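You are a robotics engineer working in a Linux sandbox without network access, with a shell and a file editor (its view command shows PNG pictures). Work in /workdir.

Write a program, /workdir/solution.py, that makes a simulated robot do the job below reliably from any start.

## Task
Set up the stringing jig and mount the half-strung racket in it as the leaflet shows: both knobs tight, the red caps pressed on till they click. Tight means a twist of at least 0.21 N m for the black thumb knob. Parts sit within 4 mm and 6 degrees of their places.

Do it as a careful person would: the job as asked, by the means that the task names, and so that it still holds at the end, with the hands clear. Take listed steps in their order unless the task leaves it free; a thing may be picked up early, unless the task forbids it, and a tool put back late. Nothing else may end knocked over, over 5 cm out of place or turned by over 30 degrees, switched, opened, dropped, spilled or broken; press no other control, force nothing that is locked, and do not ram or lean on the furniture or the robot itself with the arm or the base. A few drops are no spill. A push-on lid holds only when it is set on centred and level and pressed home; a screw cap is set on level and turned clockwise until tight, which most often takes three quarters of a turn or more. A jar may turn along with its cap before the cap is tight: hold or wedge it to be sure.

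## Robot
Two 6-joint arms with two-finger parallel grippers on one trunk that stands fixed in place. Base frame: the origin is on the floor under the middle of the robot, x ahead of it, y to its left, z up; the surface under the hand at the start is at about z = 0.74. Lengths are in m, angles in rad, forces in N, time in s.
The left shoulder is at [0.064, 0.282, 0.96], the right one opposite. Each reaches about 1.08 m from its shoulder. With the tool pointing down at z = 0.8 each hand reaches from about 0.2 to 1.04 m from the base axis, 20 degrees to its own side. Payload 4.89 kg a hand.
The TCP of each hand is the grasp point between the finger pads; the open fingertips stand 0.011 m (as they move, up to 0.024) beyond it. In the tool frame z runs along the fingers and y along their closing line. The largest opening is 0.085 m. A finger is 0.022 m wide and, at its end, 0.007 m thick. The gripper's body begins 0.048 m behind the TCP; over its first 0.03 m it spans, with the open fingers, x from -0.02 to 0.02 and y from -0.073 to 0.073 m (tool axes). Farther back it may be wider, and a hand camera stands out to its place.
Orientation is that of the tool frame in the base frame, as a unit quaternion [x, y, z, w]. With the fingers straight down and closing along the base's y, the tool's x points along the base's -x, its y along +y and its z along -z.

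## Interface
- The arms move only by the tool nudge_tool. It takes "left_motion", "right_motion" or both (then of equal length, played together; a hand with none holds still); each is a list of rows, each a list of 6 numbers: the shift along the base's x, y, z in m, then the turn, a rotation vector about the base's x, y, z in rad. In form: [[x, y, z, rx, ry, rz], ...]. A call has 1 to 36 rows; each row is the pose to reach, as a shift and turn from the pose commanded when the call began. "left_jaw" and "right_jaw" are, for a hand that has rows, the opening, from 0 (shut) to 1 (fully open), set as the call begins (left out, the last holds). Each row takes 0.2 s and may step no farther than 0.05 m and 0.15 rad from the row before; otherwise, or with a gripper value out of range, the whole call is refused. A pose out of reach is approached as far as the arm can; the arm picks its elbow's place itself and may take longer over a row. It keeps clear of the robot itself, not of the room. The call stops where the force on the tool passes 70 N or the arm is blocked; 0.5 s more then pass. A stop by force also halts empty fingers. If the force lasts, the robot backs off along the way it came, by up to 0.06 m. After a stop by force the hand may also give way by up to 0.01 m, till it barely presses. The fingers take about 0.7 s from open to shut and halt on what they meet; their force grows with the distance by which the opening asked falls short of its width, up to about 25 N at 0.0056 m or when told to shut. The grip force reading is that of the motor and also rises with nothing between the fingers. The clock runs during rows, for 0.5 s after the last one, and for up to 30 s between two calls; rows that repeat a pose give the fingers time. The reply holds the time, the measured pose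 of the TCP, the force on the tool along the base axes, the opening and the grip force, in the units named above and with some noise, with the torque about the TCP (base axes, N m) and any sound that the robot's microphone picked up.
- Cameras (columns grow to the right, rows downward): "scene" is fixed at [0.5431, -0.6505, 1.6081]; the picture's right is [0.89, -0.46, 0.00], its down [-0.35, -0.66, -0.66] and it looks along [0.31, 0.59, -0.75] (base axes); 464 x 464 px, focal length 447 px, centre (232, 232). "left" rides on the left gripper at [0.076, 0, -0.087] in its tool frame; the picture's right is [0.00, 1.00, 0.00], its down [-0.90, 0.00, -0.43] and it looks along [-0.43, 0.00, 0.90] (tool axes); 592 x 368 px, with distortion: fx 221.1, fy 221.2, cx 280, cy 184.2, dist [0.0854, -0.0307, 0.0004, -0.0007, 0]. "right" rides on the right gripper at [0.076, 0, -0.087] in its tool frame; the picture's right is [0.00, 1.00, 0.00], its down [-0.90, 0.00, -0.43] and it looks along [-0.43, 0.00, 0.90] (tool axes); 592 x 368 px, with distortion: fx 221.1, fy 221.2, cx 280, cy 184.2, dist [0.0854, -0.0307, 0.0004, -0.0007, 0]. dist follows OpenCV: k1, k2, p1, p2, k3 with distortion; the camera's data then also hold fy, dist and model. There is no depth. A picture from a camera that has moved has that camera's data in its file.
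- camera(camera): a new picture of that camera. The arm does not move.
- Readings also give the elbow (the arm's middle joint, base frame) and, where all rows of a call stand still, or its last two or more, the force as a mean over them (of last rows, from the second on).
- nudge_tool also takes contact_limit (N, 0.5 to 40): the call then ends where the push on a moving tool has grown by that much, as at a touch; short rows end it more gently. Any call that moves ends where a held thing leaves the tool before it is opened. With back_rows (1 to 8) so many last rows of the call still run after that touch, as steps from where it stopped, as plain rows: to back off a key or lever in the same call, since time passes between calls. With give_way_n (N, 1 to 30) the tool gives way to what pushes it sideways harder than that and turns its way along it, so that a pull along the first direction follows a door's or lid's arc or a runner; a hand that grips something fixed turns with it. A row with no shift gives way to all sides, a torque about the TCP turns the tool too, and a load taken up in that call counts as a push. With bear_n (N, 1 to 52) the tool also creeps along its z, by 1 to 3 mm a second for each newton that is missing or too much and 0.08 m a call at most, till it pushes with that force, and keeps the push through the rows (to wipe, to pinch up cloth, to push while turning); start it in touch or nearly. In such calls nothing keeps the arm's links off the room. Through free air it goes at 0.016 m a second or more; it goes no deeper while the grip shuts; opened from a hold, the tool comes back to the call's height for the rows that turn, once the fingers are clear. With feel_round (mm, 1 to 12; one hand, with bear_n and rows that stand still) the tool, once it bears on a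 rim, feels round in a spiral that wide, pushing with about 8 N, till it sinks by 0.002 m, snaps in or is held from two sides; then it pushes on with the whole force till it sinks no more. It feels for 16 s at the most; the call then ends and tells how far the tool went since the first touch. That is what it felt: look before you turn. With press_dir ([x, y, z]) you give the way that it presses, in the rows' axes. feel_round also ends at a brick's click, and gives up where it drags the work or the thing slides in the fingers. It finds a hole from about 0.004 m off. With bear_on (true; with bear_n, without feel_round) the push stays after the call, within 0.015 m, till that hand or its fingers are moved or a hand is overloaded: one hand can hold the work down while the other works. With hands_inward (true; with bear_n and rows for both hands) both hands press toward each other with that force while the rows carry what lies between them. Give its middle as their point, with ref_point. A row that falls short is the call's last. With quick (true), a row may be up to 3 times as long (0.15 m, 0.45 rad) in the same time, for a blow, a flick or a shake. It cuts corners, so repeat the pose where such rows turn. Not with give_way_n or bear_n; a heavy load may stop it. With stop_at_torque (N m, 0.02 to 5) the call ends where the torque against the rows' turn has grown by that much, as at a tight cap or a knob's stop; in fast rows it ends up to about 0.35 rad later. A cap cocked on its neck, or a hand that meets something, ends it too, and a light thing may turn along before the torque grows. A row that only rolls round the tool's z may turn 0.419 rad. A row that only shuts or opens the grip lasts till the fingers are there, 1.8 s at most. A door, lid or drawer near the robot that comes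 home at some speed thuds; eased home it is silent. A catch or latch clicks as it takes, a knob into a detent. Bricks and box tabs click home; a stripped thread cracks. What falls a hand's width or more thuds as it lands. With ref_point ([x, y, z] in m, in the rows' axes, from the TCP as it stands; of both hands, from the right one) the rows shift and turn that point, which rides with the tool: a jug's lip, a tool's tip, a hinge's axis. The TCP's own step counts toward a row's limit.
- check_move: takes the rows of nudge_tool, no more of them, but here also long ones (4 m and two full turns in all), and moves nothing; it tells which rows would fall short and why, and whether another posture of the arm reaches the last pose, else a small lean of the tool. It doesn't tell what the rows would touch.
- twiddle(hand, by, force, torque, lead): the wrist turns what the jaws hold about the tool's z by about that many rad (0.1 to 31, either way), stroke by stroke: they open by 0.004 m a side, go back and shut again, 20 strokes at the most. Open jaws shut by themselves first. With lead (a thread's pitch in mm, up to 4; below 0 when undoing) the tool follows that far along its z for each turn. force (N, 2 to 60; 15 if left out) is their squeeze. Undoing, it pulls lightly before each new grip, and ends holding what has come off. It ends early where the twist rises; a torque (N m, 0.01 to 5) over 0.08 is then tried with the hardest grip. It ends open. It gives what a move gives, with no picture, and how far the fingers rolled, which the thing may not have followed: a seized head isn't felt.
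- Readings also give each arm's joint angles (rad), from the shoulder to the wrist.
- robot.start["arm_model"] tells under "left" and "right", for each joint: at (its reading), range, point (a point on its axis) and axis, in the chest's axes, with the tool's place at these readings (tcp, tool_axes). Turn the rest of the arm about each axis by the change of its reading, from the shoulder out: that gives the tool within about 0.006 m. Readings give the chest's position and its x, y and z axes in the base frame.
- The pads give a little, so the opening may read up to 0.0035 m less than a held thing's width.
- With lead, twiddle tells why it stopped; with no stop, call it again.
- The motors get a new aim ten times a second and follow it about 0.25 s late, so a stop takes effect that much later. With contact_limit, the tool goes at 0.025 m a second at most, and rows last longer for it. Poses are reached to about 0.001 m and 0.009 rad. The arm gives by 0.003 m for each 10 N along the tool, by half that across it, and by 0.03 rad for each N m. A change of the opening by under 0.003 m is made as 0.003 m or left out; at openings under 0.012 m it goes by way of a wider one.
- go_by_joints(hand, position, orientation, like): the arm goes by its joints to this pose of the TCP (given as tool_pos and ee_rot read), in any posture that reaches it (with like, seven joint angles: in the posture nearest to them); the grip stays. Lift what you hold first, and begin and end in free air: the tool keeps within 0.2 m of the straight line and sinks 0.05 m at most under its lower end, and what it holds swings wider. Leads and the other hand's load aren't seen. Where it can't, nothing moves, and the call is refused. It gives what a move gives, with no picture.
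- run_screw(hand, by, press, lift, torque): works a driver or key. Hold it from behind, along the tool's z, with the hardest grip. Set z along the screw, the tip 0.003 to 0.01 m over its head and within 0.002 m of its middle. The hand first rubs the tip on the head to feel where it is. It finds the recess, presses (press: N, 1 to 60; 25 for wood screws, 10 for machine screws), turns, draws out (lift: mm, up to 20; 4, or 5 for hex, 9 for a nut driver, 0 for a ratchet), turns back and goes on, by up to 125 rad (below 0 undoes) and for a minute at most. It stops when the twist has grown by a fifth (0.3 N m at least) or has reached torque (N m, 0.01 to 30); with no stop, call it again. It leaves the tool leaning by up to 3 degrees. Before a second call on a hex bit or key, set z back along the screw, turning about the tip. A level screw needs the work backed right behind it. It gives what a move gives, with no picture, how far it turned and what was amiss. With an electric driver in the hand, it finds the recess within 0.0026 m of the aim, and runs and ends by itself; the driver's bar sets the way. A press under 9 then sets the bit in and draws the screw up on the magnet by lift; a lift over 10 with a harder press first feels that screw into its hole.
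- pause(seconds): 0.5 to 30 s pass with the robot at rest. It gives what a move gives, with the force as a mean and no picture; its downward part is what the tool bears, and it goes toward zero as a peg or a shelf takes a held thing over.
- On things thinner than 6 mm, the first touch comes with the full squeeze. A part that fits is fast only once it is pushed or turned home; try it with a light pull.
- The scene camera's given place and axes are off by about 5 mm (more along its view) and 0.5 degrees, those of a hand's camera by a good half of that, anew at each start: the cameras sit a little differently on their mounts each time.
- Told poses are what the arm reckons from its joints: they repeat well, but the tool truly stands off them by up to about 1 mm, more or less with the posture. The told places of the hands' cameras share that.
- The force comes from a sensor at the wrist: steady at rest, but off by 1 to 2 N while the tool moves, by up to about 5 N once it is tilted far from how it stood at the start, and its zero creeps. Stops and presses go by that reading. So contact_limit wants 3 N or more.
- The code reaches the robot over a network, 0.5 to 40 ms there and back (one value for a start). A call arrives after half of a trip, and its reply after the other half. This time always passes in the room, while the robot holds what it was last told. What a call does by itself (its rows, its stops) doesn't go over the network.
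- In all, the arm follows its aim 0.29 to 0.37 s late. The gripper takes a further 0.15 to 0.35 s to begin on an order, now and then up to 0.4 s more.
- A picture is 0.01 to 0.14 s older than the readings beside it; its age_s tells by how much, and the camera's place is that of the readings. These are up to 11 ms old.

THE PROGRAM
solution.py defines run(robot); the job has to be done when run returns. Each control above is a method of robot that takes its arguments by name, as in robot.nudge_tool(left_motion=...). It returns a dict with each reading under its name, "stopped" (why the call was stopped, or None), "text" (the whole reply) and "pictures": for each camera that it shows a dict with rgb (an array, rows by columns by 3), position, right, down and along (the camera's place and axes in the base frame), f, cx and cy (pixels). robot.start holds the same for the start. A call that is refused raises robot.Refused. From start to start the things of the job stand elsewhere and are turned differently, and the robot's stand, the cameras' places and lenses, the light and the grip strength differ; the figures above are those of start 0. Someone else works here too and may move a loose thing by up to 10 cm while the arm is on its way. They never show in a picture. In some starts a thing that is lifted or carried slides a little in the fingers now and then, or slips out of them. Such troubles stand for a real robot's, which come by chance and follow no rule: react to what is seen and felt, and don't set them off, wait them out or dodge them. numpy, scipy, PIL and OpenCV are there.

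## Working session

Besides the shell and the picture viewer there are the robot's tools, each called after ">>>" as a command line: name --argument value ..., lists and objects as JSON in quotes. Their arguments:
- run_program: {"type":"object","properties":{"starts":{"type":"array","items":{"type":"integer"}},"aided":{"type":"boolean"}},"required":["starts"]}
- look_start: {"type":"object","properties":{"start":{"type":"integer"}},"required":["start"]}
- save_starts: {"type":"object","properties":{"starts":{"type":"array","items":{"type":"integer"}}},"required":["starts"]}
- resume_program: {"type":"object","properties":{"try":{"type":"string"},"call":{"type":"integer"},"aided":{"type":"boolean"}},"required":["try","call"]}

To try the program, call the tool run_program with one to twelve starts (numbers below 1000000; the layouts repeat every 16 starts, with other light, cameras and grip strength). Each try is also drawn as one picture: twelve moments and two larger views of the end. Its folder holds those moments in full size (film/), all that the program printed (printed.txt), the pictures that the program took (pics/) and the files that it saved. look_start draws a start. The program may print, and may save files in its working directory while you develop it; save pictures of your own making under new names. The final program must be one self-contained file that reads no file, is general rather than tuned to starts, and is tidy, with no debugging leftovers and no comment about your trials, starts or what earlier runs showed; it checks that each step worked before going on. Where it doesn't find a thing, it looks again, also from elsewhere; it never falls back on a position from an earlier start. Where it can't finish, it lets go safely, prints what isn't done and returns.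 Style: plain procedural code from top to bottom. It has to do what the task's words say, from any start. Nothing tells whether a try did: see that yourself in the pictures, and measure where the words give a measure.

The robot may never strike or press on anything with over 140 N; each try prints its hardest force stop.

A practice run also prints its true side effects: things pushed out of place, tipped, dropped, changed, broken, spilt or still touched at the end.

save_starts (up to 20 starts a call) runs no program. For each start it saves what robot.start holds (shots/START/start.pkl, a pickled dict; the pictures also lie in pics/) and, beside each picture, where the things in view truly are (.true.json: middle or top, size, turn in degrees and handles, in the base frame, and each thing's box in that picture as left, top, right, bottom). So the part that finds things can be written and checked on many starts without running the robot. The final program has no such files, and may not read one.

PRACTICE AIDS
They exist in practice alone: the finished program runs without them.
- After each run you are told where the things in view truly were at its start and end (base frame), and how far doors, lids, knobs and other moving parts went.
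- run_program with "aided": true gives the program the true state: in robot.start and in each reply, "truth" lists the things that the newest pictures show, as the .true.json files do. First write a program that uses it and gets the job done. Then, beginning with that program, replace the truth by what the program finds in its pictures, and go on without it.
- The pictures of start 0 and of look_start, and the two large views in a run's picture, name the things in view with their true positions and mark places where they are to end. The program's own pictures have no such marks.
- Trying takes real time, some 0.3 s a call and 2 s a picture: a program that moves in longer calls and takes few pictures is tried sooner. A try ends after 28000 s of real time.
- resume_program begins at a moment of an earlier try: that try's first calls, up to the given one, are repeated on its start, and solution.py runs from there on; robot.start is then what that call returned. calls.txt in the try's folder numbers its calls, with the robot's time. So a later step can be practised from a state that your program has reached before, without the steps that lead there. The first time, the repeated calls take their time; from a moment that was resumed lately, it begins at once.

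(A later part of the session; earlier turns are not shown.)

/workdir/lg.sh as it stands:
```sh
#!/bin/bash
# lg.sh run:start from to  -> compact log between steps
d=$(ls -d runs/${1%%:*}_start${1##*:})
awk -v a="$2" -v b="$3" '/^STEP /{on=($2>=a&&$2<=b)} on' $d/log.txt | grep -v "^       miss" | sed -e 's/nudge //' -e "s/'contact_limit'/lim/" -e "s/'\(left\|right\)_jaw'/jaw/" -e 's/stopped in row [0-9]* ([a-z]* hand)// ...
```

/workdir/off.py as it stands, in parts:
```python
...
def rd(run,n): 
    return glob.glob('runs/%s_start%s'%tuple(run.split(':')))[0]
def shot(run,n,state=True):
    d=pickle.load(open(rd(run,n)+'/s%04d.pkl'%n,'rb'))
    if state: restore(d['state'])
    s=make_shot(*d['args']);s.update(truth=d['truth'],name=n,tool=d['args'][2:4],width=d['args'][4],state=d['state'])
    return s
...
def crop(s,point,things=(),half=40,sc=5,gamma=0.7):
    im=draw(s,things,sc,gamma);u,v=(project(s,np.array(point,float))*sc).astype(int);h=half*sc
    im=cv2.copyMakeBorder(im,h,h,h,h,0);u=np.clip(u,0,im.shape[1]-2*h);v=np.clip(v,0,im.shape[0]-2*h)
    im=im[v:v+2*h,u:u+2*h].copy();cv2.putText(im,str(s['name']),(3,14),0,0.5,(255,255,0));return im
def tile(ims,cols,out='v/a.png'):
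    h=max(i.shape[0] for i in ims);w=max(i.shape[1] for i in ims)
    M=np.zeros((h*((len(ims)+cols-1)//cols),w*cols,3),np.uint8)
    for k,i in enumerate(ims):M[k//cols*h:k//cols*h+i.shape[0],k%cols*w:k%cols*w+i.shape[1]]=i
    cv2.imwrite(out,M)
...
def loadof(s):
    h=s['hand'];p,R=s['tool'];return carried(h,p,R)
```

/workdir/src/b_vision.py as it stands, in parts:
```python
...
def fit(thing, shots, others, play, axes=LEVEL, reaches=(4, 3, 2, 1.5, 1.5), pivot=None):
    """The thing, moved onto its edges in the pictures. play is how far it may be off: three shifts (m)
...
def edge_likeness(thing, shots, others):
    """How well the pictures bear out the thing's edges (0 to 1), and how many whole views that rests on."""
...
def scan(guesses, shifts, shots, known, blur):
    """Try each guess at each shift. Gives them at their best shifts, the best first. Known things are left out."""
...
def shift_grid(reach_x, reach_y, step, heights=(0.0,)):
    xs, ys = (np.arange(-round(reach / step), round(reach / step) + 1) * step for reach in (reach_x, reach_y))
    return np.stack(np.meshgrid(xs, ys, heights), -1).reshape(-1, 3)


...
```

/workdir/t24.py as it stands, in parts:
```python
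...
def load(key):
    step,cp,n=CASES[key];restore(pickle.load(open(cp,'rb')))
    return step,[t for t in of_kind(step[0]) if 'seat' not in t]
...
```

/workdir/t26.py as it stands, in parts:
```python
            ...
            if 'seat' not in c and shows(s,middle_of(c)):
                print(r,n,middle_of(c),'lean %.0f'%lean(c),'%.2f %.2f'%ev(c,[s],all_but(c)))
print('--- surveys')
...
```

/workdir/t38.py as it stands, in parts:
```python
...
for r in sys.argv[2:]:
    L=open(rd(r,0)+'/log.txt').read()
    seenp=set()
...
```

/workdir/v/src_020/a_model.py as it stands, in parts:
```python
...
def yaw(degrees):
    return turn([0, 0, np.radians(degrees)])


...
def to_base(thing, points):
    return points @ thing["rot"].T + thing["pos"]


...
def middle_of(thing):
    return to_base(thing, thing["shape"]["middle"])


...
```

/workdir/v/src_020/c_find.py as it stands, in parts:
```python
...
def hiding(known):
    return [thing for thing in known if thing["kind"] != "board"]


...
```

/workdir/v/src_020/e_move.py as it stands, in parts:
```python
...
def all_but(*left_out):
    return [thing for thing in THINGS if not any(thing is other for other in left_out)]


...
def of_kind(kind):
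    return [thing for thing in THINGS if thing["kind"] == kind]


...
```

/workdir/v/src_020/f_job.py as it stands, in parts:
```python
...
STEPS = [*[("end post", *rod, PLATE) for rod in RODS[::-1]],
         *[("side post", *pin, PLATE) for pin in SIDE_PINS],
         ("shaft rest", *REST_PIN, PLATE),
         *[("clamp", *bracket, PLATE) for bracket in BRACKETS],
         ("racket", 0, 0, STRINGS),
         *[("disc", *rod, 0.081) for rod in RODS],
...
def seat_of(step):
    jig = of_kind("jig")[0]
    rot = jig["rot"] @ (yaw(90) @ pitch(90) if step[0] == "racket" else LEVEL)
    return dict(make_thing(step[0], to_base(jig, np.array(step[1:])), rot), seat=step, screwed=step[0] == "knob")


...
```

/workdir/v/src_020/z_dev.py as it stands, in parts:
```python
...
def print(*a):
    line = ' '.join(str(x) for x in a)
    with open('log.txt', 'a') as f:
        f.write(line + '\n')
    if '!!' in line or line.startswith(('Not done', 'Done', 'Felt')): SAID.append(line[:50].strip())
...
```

View /workdir/v/a.png

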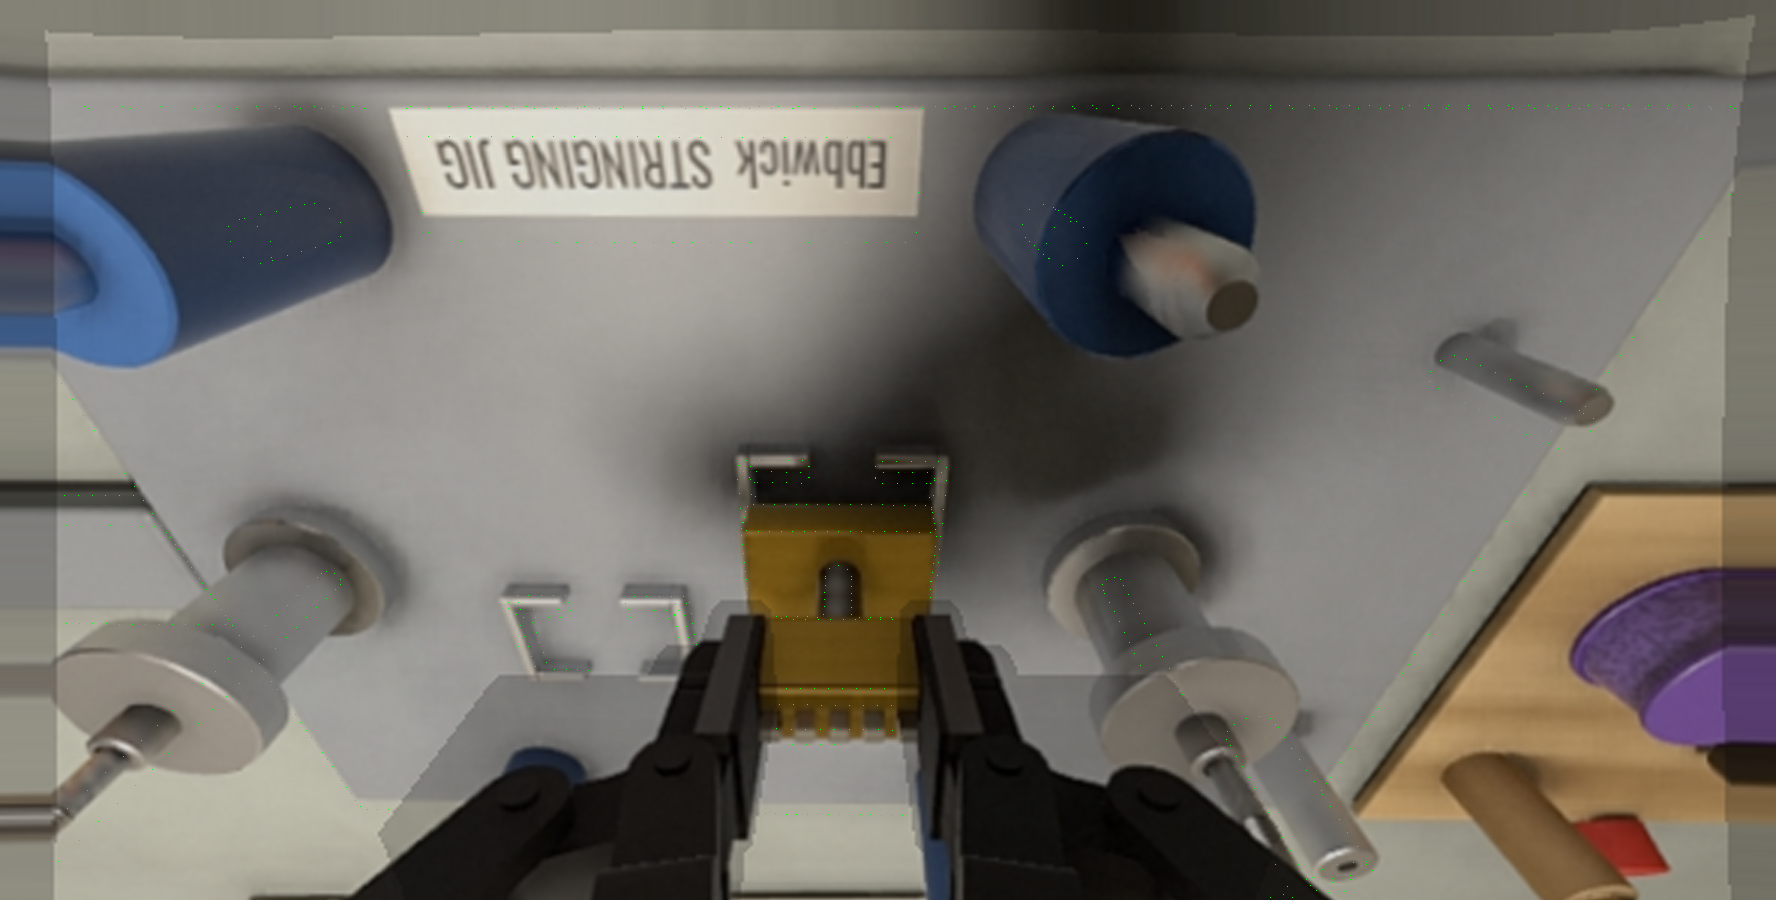

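```bash
cd /workdir && cat > t40.py <<'EOF'
from off import *
import re
def variants(s,load,play):
    jig=of_kind('jig')[0];known=hiding(all_but(jig))+[load]
    f=lambda g:fit(g,[s],known,(play,play,0,0,0,150*play),reaches=(5,4,3,2,1.5,1.5))
    t0=time.time()
    a=f(jig)
    guesses=[dict(jig,rot=yaw(x)@jig['rot']) for x in np.linspace(-1.2,1.2,7)]
    b=f(scan(guesses,shift_grid(0.006,0.006,0.00075),[s],known,2)[0])
    return a,b,edge_likeness(a,[s],known)[0],edge_likeness(b,[s],known)[0],time.time()-t0
for r in sys.argv[1:]:
    L=open(rd(r,0)+'/log.txt').read()
    ns=[int(n) for n in re.findall(r'#(\d+) snap \w+\n   load moved[^\n]*\n   jig moved',L)][::2]
    out=[]
    for n in ns:
        s=shot(r,n);load=loadof(s)
        seat=seat_of(min((st for st in STEPS if st[0]==load['kind']),key=lambda st:np.linalg.norm((seat_of(st)['pos']-load['pos'])[:2])))
        a,b,sa,sb,dt=variants(s,load,0.002)
        loc=np.array(seat['seat'][1:])
        d=(to_base(b,loc)-to_base(a,loc))[:2]*1000
        if np.linalg.norm(d)>0.7 or np.linalg.norm(a['pos']-b['pos'])>0.001:
            print(r,n,s['hand'][0],load['kind'],'plain',a['pos'][:2],'%.2f %.2f'%(np.degrees(a['rot'][1,0]),sa),'scan',b['pos'][:2],'%.2f %.2f'%(np.degrees(b['rot'][1,0]),sb),'seat diff',d.round(1),'%.1fs'%dt,flush=True)
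    print(r,len(ns),'views')
EOF
time (python t40.py 020:96 020:99 019:84 019:85 019:93 > v/o1.txt & python t40.py 020:97 020:102 019:91 019:92 019:87 > v/o2.txt; wait); cat v/o1.txt v/o2.txt
```

```text
020:96 118 r end post plain [0.8579 0.035 ] -0.57 0.58 scan [0.8583 0.0349] -0.11 0.59 seat diff [ 1.3 -0.1] 0.7s
020:96 138 l side post plain [0.8576 0.0354] 0.26 0.35 scan [0.8551 0.0353] -0.41 0.65 seat diff [-1.6 -1.1] 0.8s
020:96 156 r side post plain [0.8574 0.0355] -0.37 0.47 scan [0.8575 0.0372] -0.51 0.57 seat diff [-0.2  1.5] 0.9s
020:96 173 r side post plain [0.8576 0.0342] -0.35 0.46 scan [0.8582 0.0342] 0.23 0.50 seat diff [-0.1 -1. ] 0.8s
020:96 244 l clamp plain [0.8606 0.0349] -0.44 0.31 scan [0.8561 0.035 ] -0.50 0.63 seat diff [-4.5  0.1] 0.7s
020:96 252 l clamp plain [0.8607 0.0346] -0.51 0.30 scan [0.8561 0.0348] -0.52 0.65 seat diff [-4.6  0.2] 0.8s
020:96 260 l clamp plain [0.8605 0.0348] -0.54 0.30 scan [0.856 0.035] -0.52 0.64 seat diff [-4.6  0.2] 0.7s
020:96 280 l clamp plain [0.8608 0.0347] -0.46 0.33 scan [0.8568 0.0347] -0.58 0.62 seat diff [-4.   0.1] 0.7s
020:96 320 r racket plain [0.8587 0.0367] -0.37 0.67 scan [0.8557 0.0365] 0.41 0.57 seat diff [-3.1 -0.2] 0.7s
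020:96 400 r knob plain [0.8579 0.0336] -0.22 0.61 scan [0.8579 0.0365] -0.22 0.62 seat diff [-0.1  2.9] 0.9s
020:96 422 l knob plain [0.8569 0.034 ] -0.31 0.63 scan [0.8538 0.0338] -0.85 0.76 seat diff [-2.  -0.2] 0.8s
020:96 25 views
020:99 87 l side post plain [0.8562 0.0358] 0.13 0.48 scan [0.8564 0.0359] -0.28 0.48 seat diff [ 0.7 -0.5] 0.7s
020:99 235 r clamp plain [0.8546 0.0349] 0.29 0.36 scan [0.8574 0.0349] 0.23 0.68 seat diff [2.9 0. ] 0.7s
020:99 8 views
019:84 87 l side post plain [0.8568 0.0859] -0.19 0.36 scan [0.8589 0.0858] 0.07 0.50 seat diff [1.8 0.3] 0.6s
019:84 104 l side post plain [0.8573 0.0854] 0.10 0.45 scan [0.8579 0.0851] 0.65 0.42 seat diff [1.2 0.6] 0.7s
019:84 218 l clamp plain [0.8568 0.0857] 0.39 0.31 scan [0.86   0.0858] 0.64 0.52 seat diff [3.  0.1] 0.7s
019:84 282 l disc plain [0.8599 0.0857] 0.08 0.36 scan [0.8602 0.0806] 0.04 0.34 seat diff [ 0.2 -5.1] 0.6s
019:84 518 l spool plain [0.8595 0.0863] -0.08 0.60 scan [0.8595 0.087 ] -0.10 0.61 seat diff [0.1 0.7] 0.9s
019:84 20 views
019:85 210 r racket plain [0.8574 0.085 ] 0.13 0.71 scan [0.8596 0.0843] -0.38 0.71 seat diff [ 2.2 -0.7] 0.7s
019:85 20 views
019:93 230 r racket plain [0.8573 0.1344] 0.15 0.76 scan [0.8563 0.1344] 0.35 0.75 seat diff [-1.  0.] 0.5s
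019:93 255 l disc plain [0.8569 0.136 ] 0.21 0.48 scan [0.8572 0.1352] -0.23 0.45 seat diff [-0.5 -0.8] 0.5s
019:93 291 l knob plain [0.8566 0.1358] 0.25 0.71 scan [0.857  0.1362] 1.02 0.54 seat diff [1.9 0.5] 0.6s
019:93 20 views
020:97 259 l disc plain [0.8573 0.0368] 0.12 0.50 scan [0.8555 0.037 ] -0.41 0.50 seat diff [-0.8  0.1] 0.7s
020:97 20 views
020:102 157 r shaft rest plain [0.8543 0.0321] -0.22 0.41 scan [0.8557 0.032 ] -0.52 0.41 seat diff [-0.1 -0.1] 0.9s
020:102 178 l clamp plain [0.8536 0.0348] -0.29 0.33 scan [0.857  0.0352] -0.08 0.66 seat diff [3.3 0.3] 0.8s
020:102 197 r clamp plain [0.8559 0.0356] -0.04 0.48 scan [0.8568 0.0356] 0.28 0.63 seat diff [1.1 0.1] 0.9s
020:102 439 l awl plain [0.8555 0.036 ] -0.15 0.77 scan [0.8578 0.0351] 0.60 0.70 seat diff [ 0. -0.] 0.7s
020:102 20 views
019:91 151 l side post plain [0.8581 0.0354] -0.10 0.46 scan [0.859  0.0354] -0.20 0.50 seat diff [ 1.  -0.2] 0.7s
019:91 240 r clamp plain [0.8558 0.0342] 0.18 0.37 scan [0.8575 0.0345] 0.31 0.65 seat diff [1.6 0.2] 0.8s
019:91 359 r knob plain [0.8604 0.0354] 0.18 0.41 scan [0.8565 0.035 ] 0.37 0.63 seat diff [-3.6 -0.3] 0.8s
019:91 431 r cap plain [0.8562 0.0352] -0.09 0.58 scan [0.8564 0.0331] 0.18 0.70 seat diff [ 0.5 -1.7] 0.7s
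019:91 20 views
019:92 174 l clamp plain [0.8552 0.0855] 0.59 0.39 scan [0.8573 0.0849] -0.01 0.64 seat diff [ 2.4 -0.4] 0.6s
019:92 212 r racket plain [0.857  0.0843] 0.15 0.68 scan [0.8557 0.0838] 0.51 0.65 seat diff [-1.3 -0.5] 0.5s
019:92 237 r racket plain [0.8567 0.0855] 0.22 0.76 scan [0.8534 0.0855] 0.95 0.70 seat diff [-3.4  0. ] 0.5s
019:92 263 l disc plain [0.8566 0.0858] 0.37 0.63 scan [0.8572 0.0844] -0.46 0.48 seat diff [-1.  -1.4] 0.5s
019:92 21 views
019:87 101 l side post plain [0.857  0.0355] -0.00 0.46 scan [0.8589 0.0353] 0.48 0.67 seat diff [1.3 0.6] 0.5s
019:87 170 r shaft rest plain [0.8551 0.0336] 0.08 0.33 scan [0.8545 0.0319] -0.26 0.40 seat diff [-2.3 -1.7] 0.7s
019:87 190 l clamp plain [0.8565 0.0366] -0.01 0.42 scan [0.8588 0.0367] 0.28 0.69 seat diff [ 2.1 -0. ] 0.6s
019:87 306 r knob plain [0.8592 0.0356] -0.20 0.49 scan [0.8562 0.0356] 0.51 0.66 seat diff [-1.6 -0. ] 0.6s
019:87 338 r knob plain [0.859  0.0354] 0.21 0.28 scan [0.8591 0.0364] -0.63 0.28 seat diff [-1.6  1.1] 0.6s
019:87 367 r knob plain [0.8608 0.0376] 0.02 0.17 scan [0.8646 0.0373] -0.98 0.25 seat diff [ 1.9 -0.2] 0.7s
019:87 401 r knob plain [0.864  0.0377] -0.46 0.21 scan [0.8681 0.0408] -1.25 0.23 seat diff [2.6 3.2] 0.6s
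019:87 430 r knob plain [0.8654 0.0406] -0.72 0.24 scan [0.8628 0.0301] -1.73 0.31 seat diff [ -4.6 -10.4] 0.6s
019:87 542 r cap plain [0.8646 0.0384] -1.38 0.59 scan [0.8644 0.0365] -1.33 0.66 seat diff [-0.1 -1.8] 0.5s
019:87 657 r cap plain [0.8644 0.0384] -1.29 0.58 scan [0.8642 0.0365] -1.27 0.65 seat diff [-0.1 -1.9] 0.5s
019:87 25 views
real	1m20.744s
user	2m2.302s
sys	0m4.560s
```

```bash
cd /workdir && ./lg.sh 020:96 12 12 190 | grep -v "snap\| {jaw: 1.0}" | tail -22; ./lg.sh 020:96 17 17 190 | grep -v "snap\| {jaw: 1.0}" | head -90
```

```text
 #399 t932 r n19 -> [ .8538 -.0775 .8946] w.0315 F[ 0.6 -0.6 -0.3] 
 load moved [-0. 0. -2.3] mm [ 0. -0. -0.] deg like 0.32 
 jig moved [2.8 0.1] mm at [.8579 .0337 0.74 ] yaw -0.22
 #401 t934 r n4 -> [ .8575 -.0774 .8822] w.0315 F[ 0.1 0.3 -0.4] 
 load moved [-0. -0. -0.6] mm [-0. 0. 0.] deg like 0.31 
 jig moved [0. 0.2] mm at [.8579 .0339 0.74 ] yaw -0.21
 #403 t936 r n4 -> [ .8581 -.0764 .8822] w.0315 F[ 0.1 0.1 -0.1] 
 #404 t938 r n10 {lim: 4} -> [ .8583 -.0762 .8708] w.0315 F[ 0. -0.5 1.2] : TOUCH
 #405 t940 r n4 {lim: 6} -> [ .8583 -.0763 .8708] w.0315 F[ 0. -0.5 1.7] : TOUCH
 #406 t957 r n3 {'bear_n': 9, 'feel_round': 3} -> [ .8579 -.0764 .8703] w.0315 F[17.3 6.4 -1. ] 
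 | the right tool went since the first touch: [-.0004, -.0002, -.0005]
 left to go 7.9 
 #407 t1023 twidd r n0 {'by': 20, 'force': 20, 'torque': 0.3, 'lead': 1.0} -> [ .8562 -.0768 .8682] w.0476 F[ 0.4 -0.1 -0.7] 
 | fingers rolled: 18.151 / strokes: 7
 #408 t1088 twidd r n0 {'by': 20, 'force': 20, 'torque': 0.3, 'lead': 1.0} -> [ .856 -.0771 .8668] w.0476 F[ 0.7 -0.1 -0.5] 
 | fingers rolled: 15.882 / strokes: 6
 #409 t1126 twidd r n0 {'by': 20, 'force': 20, 'torque': 0.3, 'lead': 1.0} -> [ .8562 -.0769 .8669] w.0471 F[ 0.5 -0.3 -0.8] the twist at the wrist rose to the torque asked for
 | fingers rolled: 3.997 / strokes: 4 / stopped: the twist at the wrist rose to the torque asked for
 #410 t1127 r n4 {jaw: .601} -> [ .8562 -.0769 .8669] w.0513 F[ 0.5 -0.2 -0.6] 
 #411 t1128 r n4 -> [ .856 -.0768 .8976] w.0513 F[ 0.9 -0.8 -0.9] 
 shown knob 0.59 views 1.0 lean 0.2 
 placed 
STEP 17 ('cap', -.0921, -.0713, .081) after call 494, 3693s (moves 2991, cam 239)
PICK cap at [.9951 .3726 .7535] lean 21 by left tilt 38 cost 1.6 to ('cap', -.0921, -.0713, .081)
 #495 t1449 l n4 -> [.7613 .1107 .9275] w.0389 F[ 0.9 -1.7 -0.6] 
 #498 t1457 l n15 {jaw: .447} -> [.994 .3759 .9099] w.0384 F[-0.2 -0.5 -0.7] 
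 shown cap 0.94 views 1.0 lean 21.7 
 shown spool 0.42 views 0.4 lean 0.0 
 #500 t1460 l n6 -> [.9961 .3794 .8069] w.0384 F[ 0.2 -0.2 -0.1] 
 shown cap 0.84 views 1.0 lean 21.5 
 shown spool 0.31 views 0.5 lean 0.0 
 shown awl 0.44 views 0.6 lean 0.0 
 #502 t1462 l n3 -> [.9962 .3794 .807 ] w.0384 F[ 0.1 -0.3 -0.1] 
 #503 t1464 l n8 {lim: 5} -> [.9965 .3768 .7778] w.0384 F[ 0.4 -0.8 0. ] 
 #504 t1466 l n4 {jaw: 0.0} -> [.9965 .3768 .7782] w.0299 F[ 0.3 -0.6 0.5] 
 picked score 0.79 
 carry 34 34 34 32 25 40 48 51 52 52 51 64 80 96 113 129 135 135 135 134 125 110 95 94 94 96 111 112 113 via [.888 .3051 .8301]
 #505 t1475 l n32 -> [ .7505 -.0392 .8851] w.0299 F[-0.6 -1.2 0. ] 
 load moved [-0.5 0.1 -0.5] mm [ 0. -0.6 -0. ] deg like 0.78 
 jig moved [-0.8 -0.7] mm at [.8531 .0335 0.74 ] yaw -0.96
 #507 t1476 l n4 -> [ .7508 -.0402 .8749] w.0299 F[-1. -0.8 0. ] 
 load moved [-0.2 0.1 -0.2] mm [ 0. -0.2 -0. ] deg like 0.74 
 jig moved [0.1 0. ] mm at [.8532 .0335 0.74 ] yaw -1.00
 #509 t1478 l n4 -> [ .7508 -.0401 .875 ] w.0299 F[-1.3 -0.9 0.2] 
 #510 t1481 l n10 {lim: 4} -> [ 0.75 -.0397 .8662] w.0299 F[-0.6 -0.6 0.1] : TOUCH
 #511 t1482 l n6 {lim: 6} -> [ 0.75 -.0396 .8662] w.0299 F[-1.2 -0.5 0.2] : TOUCH
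 #512 t1490 l n3 {'bear_n': 9, 'feel_round': 3} -> [ .7539 -.0399 .8538] w.0297 F[ 0.1 -0.8 3.5] : it sank and bears again, or is held from two sides
 | the left tool went since the first touch: [.0038, -.0002, -.0123]
 left to go 1.2 
 #513 t1492 l n5 {'bear_n': 14} -> [ .7537 -.0399 .8524] w.0297 F[-1. 1.6 12.9] 
 #514 t1493 l n5 {'bear_n': 19} -> [ .7542 -0.04 .8499] w.0297 F[-1.7 2.1 18.3] 
 #515 t1495 l n5 {'bear_n': 25} -> [ .7544 -.0402 .8483] w.0297 F[-3.1 2.5 24. ] 
 #516 t1496 l n5 {'bear_n': 32} -> [ .7544 -.0402 .8452] w.0297 F[-4.1 4. 31.8] 
 carry 113 113 113 via [ .7544 -.0402 .8843]
 #517 t1499 l n6 -> [ .7507 -.0396 .8671] w.0297 F[-1.1 -0.9 -1.1] 
 carry 112 112 113 via [ .7507 -.0396 .8847]
 #518 t1501 l n5 -> [ .7506 -.0397 .8838] w.0297 F[-0.4 -0.8 0. ] 
 load moved [-2.8 0. -3.7] mm [ 0. -0. -0.] deg like 0.47 
 jig moved [0.2 0. ] mm at [.8535 .0335 0.74 ] yaw -1.14
 #520 t1503 l n4 -> [ .7506 -.0395 .8707] w.0297 F[-0.6 -1.1 0. ] 
 load moved [0.2 0. 0.3] mm [-0. -0.1 0. ] deg like 0.45 
 jig moved [-0.4 -0.1] mm at [.8531 .0334 0.74 ] yaw -1.12
 #522 t1505 l n4 -> [ .7506 -.0394 .8707] w.0297 F[-0.5 -0.9 -0.1] 
 #523 t1507 l n10 {lim: 4} -> [ .7503 -.0395 .8604] w.0297 F[-0.4 -0.8 1.4] : TOUCH
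 #524 t1508 l n6 {lim: 6} -> [ .7503 -.0396 .8604] w.0297 F[-0.1 -0.6 1.4] : TOUCH
 #525 t1516 l n3 {'bear_n': 9, 'feel_round': 3} -> [ .7543 -.0403 .8487] w.0297 F[-0.9 -0.7 2.8] : it sank and bears again, or is held from two sides
 | the left tool went since the first touch: [.004, -.0007, -.0117]
 left to go 0.2 
 #526 t1518 l n5 {'bear_n': 14} -> [ .7541 -.0404 .8473] w.0297 F[-2.3 1.4 14.1] 
 #527 t1519 l n5 {'bear_n': 19} -> [ .7543 -.0401 .8454] w.0297 F[-2.7 2.6 18.7] 
 #528 t1521 l n5 {'bear_n': 25} -> [ .7543 -.0402 .8453] w.0297 F[-2.5 3.2 24.2] 
 #529 t1522 l n5 {'bear_n': 32} -> [ .7542 -.0404 .8451] w.0297 F[-3.7 4.4 31. ] 
 carry 113 113 113 103 94 95 95 95 95 105 113 116 117 117 115 109 100 84 77 90 101 117 117 117 112 96 81 73 via [.8639 .0733 .8754]
 #530 t1531 l n31 -> [.9966 .377 0.83 ] w.0297 F[ 0.6 -0.3 -0.1] 
 carry 55 55 48 36 36 via [.9966 .377 0.83 ]
 #531 t1534 l n7 -> [.9967 .3769 .8099] w.0297 F[ 0.8 -0.3 -0.8] 
 #532 t1536 l n10 {lim: 3} -> [.9962 .3771 .776 ] w.0297 F[-0.1 -0.8 -0.5] 
 #533 t1538 l n4 {jaw: .447} -> [.9962 .3771 .776 ] w.0384 F[-0.2 -1. -0.5] 
 #534 t1541 l n9 -> [.9978 0.38 .9092] w.0384 F[ 0.4 0.1 -0.8] 
 shown cap 0.93 views 1.0 lean 17.4 
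 shown spool 0.37 views 0.4 lean 0.0 
 !! NOT PLACED cap 
PICK cap at [1.0001 .3741 .7517] lean 17 by left tilt 30 cost 1.2 to ('cap', -.0921, -.0713, .081)
 #538 t1548 l n15 {jaw: .447} -> [.9995 .3724 .9059] w.0384 F[-0.3 -0.5 0.1] 
 shown cap 0.95 views 1.0 lean 16.9 
 #540 t1551 l n6 -> [.9998 .371 .8065] w.0384 F[ 0.2 -0.6 0.2] 
 shown cap 0.79 views 1.0 lean 17.7 
 shown awl 0.33 views 0.5 lean 0.0 
 #542 t1552 l n3 -> [.9992 .3701 .8077] w.0384 F[-1.1 -0.1 -0.2] 
 #543 t1555 l n9 {lim: 5} -> [1.0002 .3729 .7779] w.0384 F[-0.7 -0.1 0.9] 
 #544 t1557 l n4 {jaw: 0.0} -> [1.0003 .3729 .7783] w.0299 F[ 0.5 -0.4 3.5] 
 picked score 0.75 
 carry 18 18 32 48 64 80 96 97 92 76 80 81 96 112 129 131 132 132 132 116 100 95 95 94 103 112 112 112 via [.955 .2323 .8535]
 #545 t1565 l n30 -> [ .7529 -.0383 .8854] w.0299 F[-0.3 -0.4 -0.3] 
 load moved [-0.1 0.1 -0.1] mm [ 0. 0.2 -0. ] deg like 0.61 
 jig moved [ 0.4 -0.2] mm at [.8535 .0332 0.74 ] yaw -1.06
 #547 t1567 l n4 -> [ .7537 -.0387 .8759] w.0299 F[-0.4 -0.4 -0.3] 
 load moved [-0.4 0.1 -0.6] mm [ 0.1 -0.3 -0. ] deg like 0.69 
 jig moved [-0. -0.] mm at [.8535 .0332 0.74 ] yaw -1.08
 #549 t1569 l n4 -> [ .753 -.0391 .8753] w.0299 F[-0.8 -1. 0. ] 
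 #550 t1571 l n10 {lim: 4} -> [ .7531 -.0391 .8677] w.0299 F[-0.4 -1.7 0.8] : TOUCH
 #551 t1572 l n7 {lim: 6} -> [ .7529 -.0392 .8677] w.0299 F[-0.6 -0.9 0.9] : TOUCH
 #552 t1579 l n3 {'bear_n': 9, 'feel_round': 3} -> [ .7564 -.039 .8552] w.0299 F[-0.9 -1.2 1.1] : it sank and bears again, or is held from two sides
 | the left tool went since the first touch: [.0038, .0002, -.0127]
 left to go 1.8 
 #553 t1581 l n5 {'bear_n': 14} -> [ .7564 -.0394 .8547] w.0299 F[-1. 0.3 13.1] 
 #554 t1582 l n5 {'bear_n': 19} -> [ .7566 -.0395 .8537] w.0299 F[-2.2 2.2 17.9] 
 #555 t1585 l n4 {jaw: .447} -> [ .7565 -.0395 .8537] w.0384 F[-0.3 -1. -0.6] 
 #556 t1587 l n5 -> [ .7567 -.0388 .9036] w.0384 F[-0.6 -0.2 -0.7] 
 shown cap 0.84 views 1.0 lean 0.0 
 placed 
```

```bash
cd /workdir && for d in runs/019_* runs/020_*; do awk -v d=$d '/^STEP /{s=$3} /snap/{n=$1} /load moved/{l=$0; sub(/.*like /,"",l); split(l,a," "); z=$0; sub(/\] mm.*/,"",z); k=split(z,b," "); if (a[1]<0.5 || (b[k]>1.5||b[k]<-1.5)) print d,n,s,$0}' $d/log.txt; done | sed -e 's/  */ /g' -e 's/runs\///' -e 's/load moved//' | cut -c1-150
```

```text
019_start84 #49 ('end  [-0.4 -0.2 1.9] mm [ 0.2 -1.1 -0. ] deg like 0.72 err [ 1.8 -0.4 -1.4] tilt 1.3/2
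019_start84 #104 ('side  [1.1 0. 4.3] mm [-0. -0.9 0. ] deg like 0.65 err [ 0.9 -0.1 -1. ] tilt 0.7/0
019_start84 #255 ('racket',  [ 0.6 -0.1 -1.9] mm [ 0. -0.5 0. ] deg like 0.59 err [-0.2 -1.3 0.5] tilt 89.5/0
019_start84 #282 ('disc',  [0.1 0.1 0. ] mm [-0. 0.3 0. ] deg like 0.48 err [ 0.5 -0.7 -0.7] tilt 0.5/2
019_start84 #365 ('knob',  [-0. 0. -1.2] mm [ 0. 0. -0.] deg like 0.26 no truth near
019_start85 #212 ('racket',  [0.1 0. 2.9] mm [-0. 0.7 -0. ] deg like 0.70 err [ 0.5 -1. -0.5] tilt 90.7/0
019_start87 #230 ('racket',  [-0. -0.6 -0.3] mm [-0. -0.1 0.2] deg like 0.48 err [-0.4 -1.6 1.2] tilt 89.9/0
019_start87 #338 ('knob',  [-0. 0. 2.7] mm [ 0. -0.1 -0. ] deg like 0.41 no truth near
019_start87 #340 ('knob',  [ 0. -0.1 0.2] mm [-0. 0.1 -0. ] deg like 0.44 no truth near
019_start87 #367 ('knob',  [-0. 0. 5.4] mm [ 0. -0. -0.] deg like 0.40 no truth near
019_start87 #369 ('knob',  [0. 0. 0.] mm [ 0. 0. -0.] deg like 0.35 no truth near
019_start87 #401 ('knob',  [ 0.1 -0. 6.4] mm [-0. 0.1 -0. ] deg like 0.45 no truth near
019_start87 #403 ('knob',  [-0. 0. -0.1] mm [ 0. 0.1 -0. ] deg like 0.48 no truth near
019_start87 #430 ('knob',  [ 0.1 -0.1 12.5] mm [ 0.1 0. -0. ] deg like 0.60 no truth near
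019_start91 #135 ('side  [ 0.2 -0.1 2.2] mm [ 0. -0.4 -0.1] deg like 0.59 err [-0.2 -1.1 -2.8] tilt 89.7/92
019_start91 #260 ('clamp',  [1.5 0.2 5.7] mm [-0.2 0.8 0.1] deg like 0.63 err [ 1.7 -0.5 -0.8] tilt 0.9/0
019_start91 #280 ('racket',  [-0.5 0.6 -1.8] mm [-0. -0.4 -0.1] deg like 0.48 err [-0.4 0.1 -0.1] tilt 89.8/0
019_start91 #282 ('racket',  [-0.3 0.8 -1.1] mm [ 0. -0.3 -0.2] deg like 0.49 err [ 0.3 -0.4 0.4] tilt 89.6/0
019_start91 #344 ('knob',  [-0. 0. -0.5] mm [ 0. -0.1 -0. ] deg like 0.43 no truth near
019_start92 #85 ('side  [ 0.7 -0.2 1.7] mm [ 0.1 0.3 -0. ] deg like 0.74 err [-0.7 -0.8 0. ] tilt 0.2/0
019_start92 #140 ('side  [-0. 0. 1.6] mm [ 0. 0.1 -0. ] deg like 0.56 err [-0.3 -0.5 -0.3] tilt 0.4/0
019_start92 #191 ('clamp',  [ 1.1 -0.1 2.4] mm [ 0.1 1.3 -0.1] deg like 0.62 err [-0.9 -0.5 1.6] tilt 1.4/0
019_start92 #235 ('racket',  [0.5 0.3 2.1] mm [ 0. 0.5 -0.1] deg like 0.50 err [-0.7 -0.4 0.6] tilt 90.1/0
019_start92 #369 ('knob',  [ 0. -0.1 -1.8] mm [-0. 0.3 0. ] deg like 0.74 err [-1.2 0.6 1.8] tilt 0.3/0
019_start93 #52 ('end  [-0. 0.3 2.5] mm [-0.1 -2. 0.1] deg like 0.53 err [-0.1 -0. -0.1] tilt 2.1/4
019_start93 #210 ('clamp',  [ 1.6 -0.3 4.2] mm [ 0.2 1.4 -0. ] deg like 0.61 err [-1.3 0.6 0.9] tilt 1.5/0
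020_start102 #178 ('clamp',  [0.8 0. 2.7] mm [-0. 1.2 0. ] deg like 0.69 
020_start96 #156 ('side  [-0.7 0.1 -1.6] mm [ 0. -0.1 -0. ] deg like 0.29 
020_start96 #158 ('side  [-0.2 0.1 -0.2] mm [-0. -0.2 0. ] deg like 0.30 
020_start96 #173 ('side  [-0.3 0.1 -2.6] mm [-0. 0.1 0. ] deg like 0.32 
020_start96 #175 ('side  [0.2 0.1 0.1] mm [ 0.1 0.3 -0. ] deg like 0.36 
020_start96 #208 ('side  [-0. 0.2 -2.3] mm [ 0.1 -0. 0. ] deg like 0.38 
020_start96 #210 ('side  [0.1 0.1 0.1] mm [0.1 0.3 0. ] deg like 0.40 
020_start96 #226 ('shaft  [ 0.1 0.4 -0.8] mm [-0.2 0.1 0. ] deg like 0.49 
020_start96 #299 ('clamp',  [ 0.2 0.1 -2.6] mm [-0.1 0.9 0.2] deg like 0.63 
020_start96 #320 ('racket',  [-0.5 -1. -0.9] mm [-0. -0.2 0.3] deg like 0.47 
020_start96 #365 ('disc',  [-0.2 0.2 -0.4] mm [-0. -0.2 0. ] deg like 0.49 
020_start96 #367 ('disc',  [-0. 0.1 -0.1] mm [-0. 0. 0.] deg like 0.49 
020_start96 #400 ('knob',  [-0. 0. -2.3] mm [ 0. -0. -0.] deg like 0.32 
020_start96 #402 ('knob',  [-0. -0. -0.6] mm [-0. 0. 0.] deg like 0.31 
020_start96 #519 ('cap',  [-2.8 0. -3.7] mm [ 0. -0. -0.] deg like 0.47 
020_start96 #521 ('cap',  [0.2 0. 0.3] mm [-0. -0.1 0. ] deg like 0.45 
020_start97 #87 ('side  [-0.5 0.3 -0.2] mm [ 0.4 -0.8 -0.1] deg like 0.47 
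020_start97 #214 ('racket',  [1.4 0.3 2.7] mm [0. 0.7 0. ] deg like 0.58 
020_start97 #296 ('knob',  [0. 0.1 0.7] mm [0. 0. 0.] deg like 0.37 
020_start97 #316 ('knob',  [-0. 0.1 -0.9] mm [ 0. 0.1 -0. ] deg like 0.45 
020_start97 #318 ('knob',  [0. 0.1 0.3] mm [ 0. 0.1 -0. ] deg like 0.47 
020_start97 #336 ('cap',  [0.1 0.1 0.3] mm [ 0. 0. -0.] deg like 0.46 
020_start97 #398 ('cap',  [-0.2 0. -0.5] mm [-0. 0. 0.] deg like 0.48 
020_start97 #417 ('awl',  [0.3 0.6 1.8] mm [-0.3 0. 0. ] deg like 0.38 
020_start97 #419 ('awl',  [-0.1 0.5 -1.6] mm [-0.2 0.1 0. ] deg like 0.45 
020_start99 #123 ('side  [0.1 0.5 0.1] mm [-0. 0.1 0. ] deg like 0.48 
020_start99 #140 ('side  [0.1 0.2 1.1] mm [0.5 0.2 0. ] deg like 0.47 
```

```bash
cd /workdir && cat > t41.py <<'EOF'
from off import *
ims=[]
for r,n in (('020:96',400),('020:96',402),('020:97',None)):
    if n is None: break
    s=shot(r,n);t=loadof(s)
    ims+= [crop(s,middle_of(t),[t],half=55,sc=5,gamma=0.5)]
    print(edge_likeness(t,[s],[]))
tile(ims,2)
EOF
python t41.py; ./lg.sh 020:96 12 12 190 | head -22
```

```text
(np.float64(0.11576669788615586), 0.5138888888888888)
(np.float64(0.26731304200201556), 0.5138888888888888)
STEP 12 ('knob', 0.0, -.111, .0925) after call 374, 2087s (moves 1460, cam 191)
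PICK knob at [.9284 .3827 .7597] lean 0 by left tilt 8 cost 1.8 to [.714 .132 .7393]
 #375 t884 l n22 {jaw: .471} -> [.9271 .3837 .9034] w.0405 F[-0.2 -0.3 0.4] 
 #376 snap left
 shown knob 0.86 views 1.0 lean 0.0 
 shown knob 0.63 views 1.0 lean 0.0 
 #377 t887 l n6 -> [.9285 .3821 .8106] w.0405 F[-0.2 -0.8 0.1] 
 #378 snap left
 shown knob 0.69 views 1.0 lean 0.0 
 shown cap 0.30 views 1.0 lean 0.0 
 shown cap 0.24 views 0.8 lean 0.0 
 shown spool 0.42 views 1.0 lean 0.0 
 shown knob 0.31 views 1.0 lean 0.0 
 shown knob 0.81 views 1.0 lean 0.0 
 #379 t889 l n3 -> [.9275 .3828 .8108] w.0405 F[-0.4 -0.9 0.4] 
 #380 t891 l n8 {lim: 5} -> [.9287 .3835 .781 ] w.0405 F[-0.4 -1.1 -0.3] 
 #381 t893 l n4 {jaw: 0.0} -> [.9287 .3835 .7811] w.0320 F[-0.8 -1.1 0.2] 
 picked score 0.59 
 carry 39 39 50 51 51 51 51 42 26 17 17 17 25 33 33 33 33 33 25 17 17 via [.8189 .3372 .815 ]
 #382 t900 l n24 -> [.7144 .1319 .7901] w.0320 F[-0.2 -0.9 -0.3] 
 #383 snap left
 load moved [-0. 0.1 -0.3] mm [ 0. 0.2 -0. ] deg like 0.63 
```

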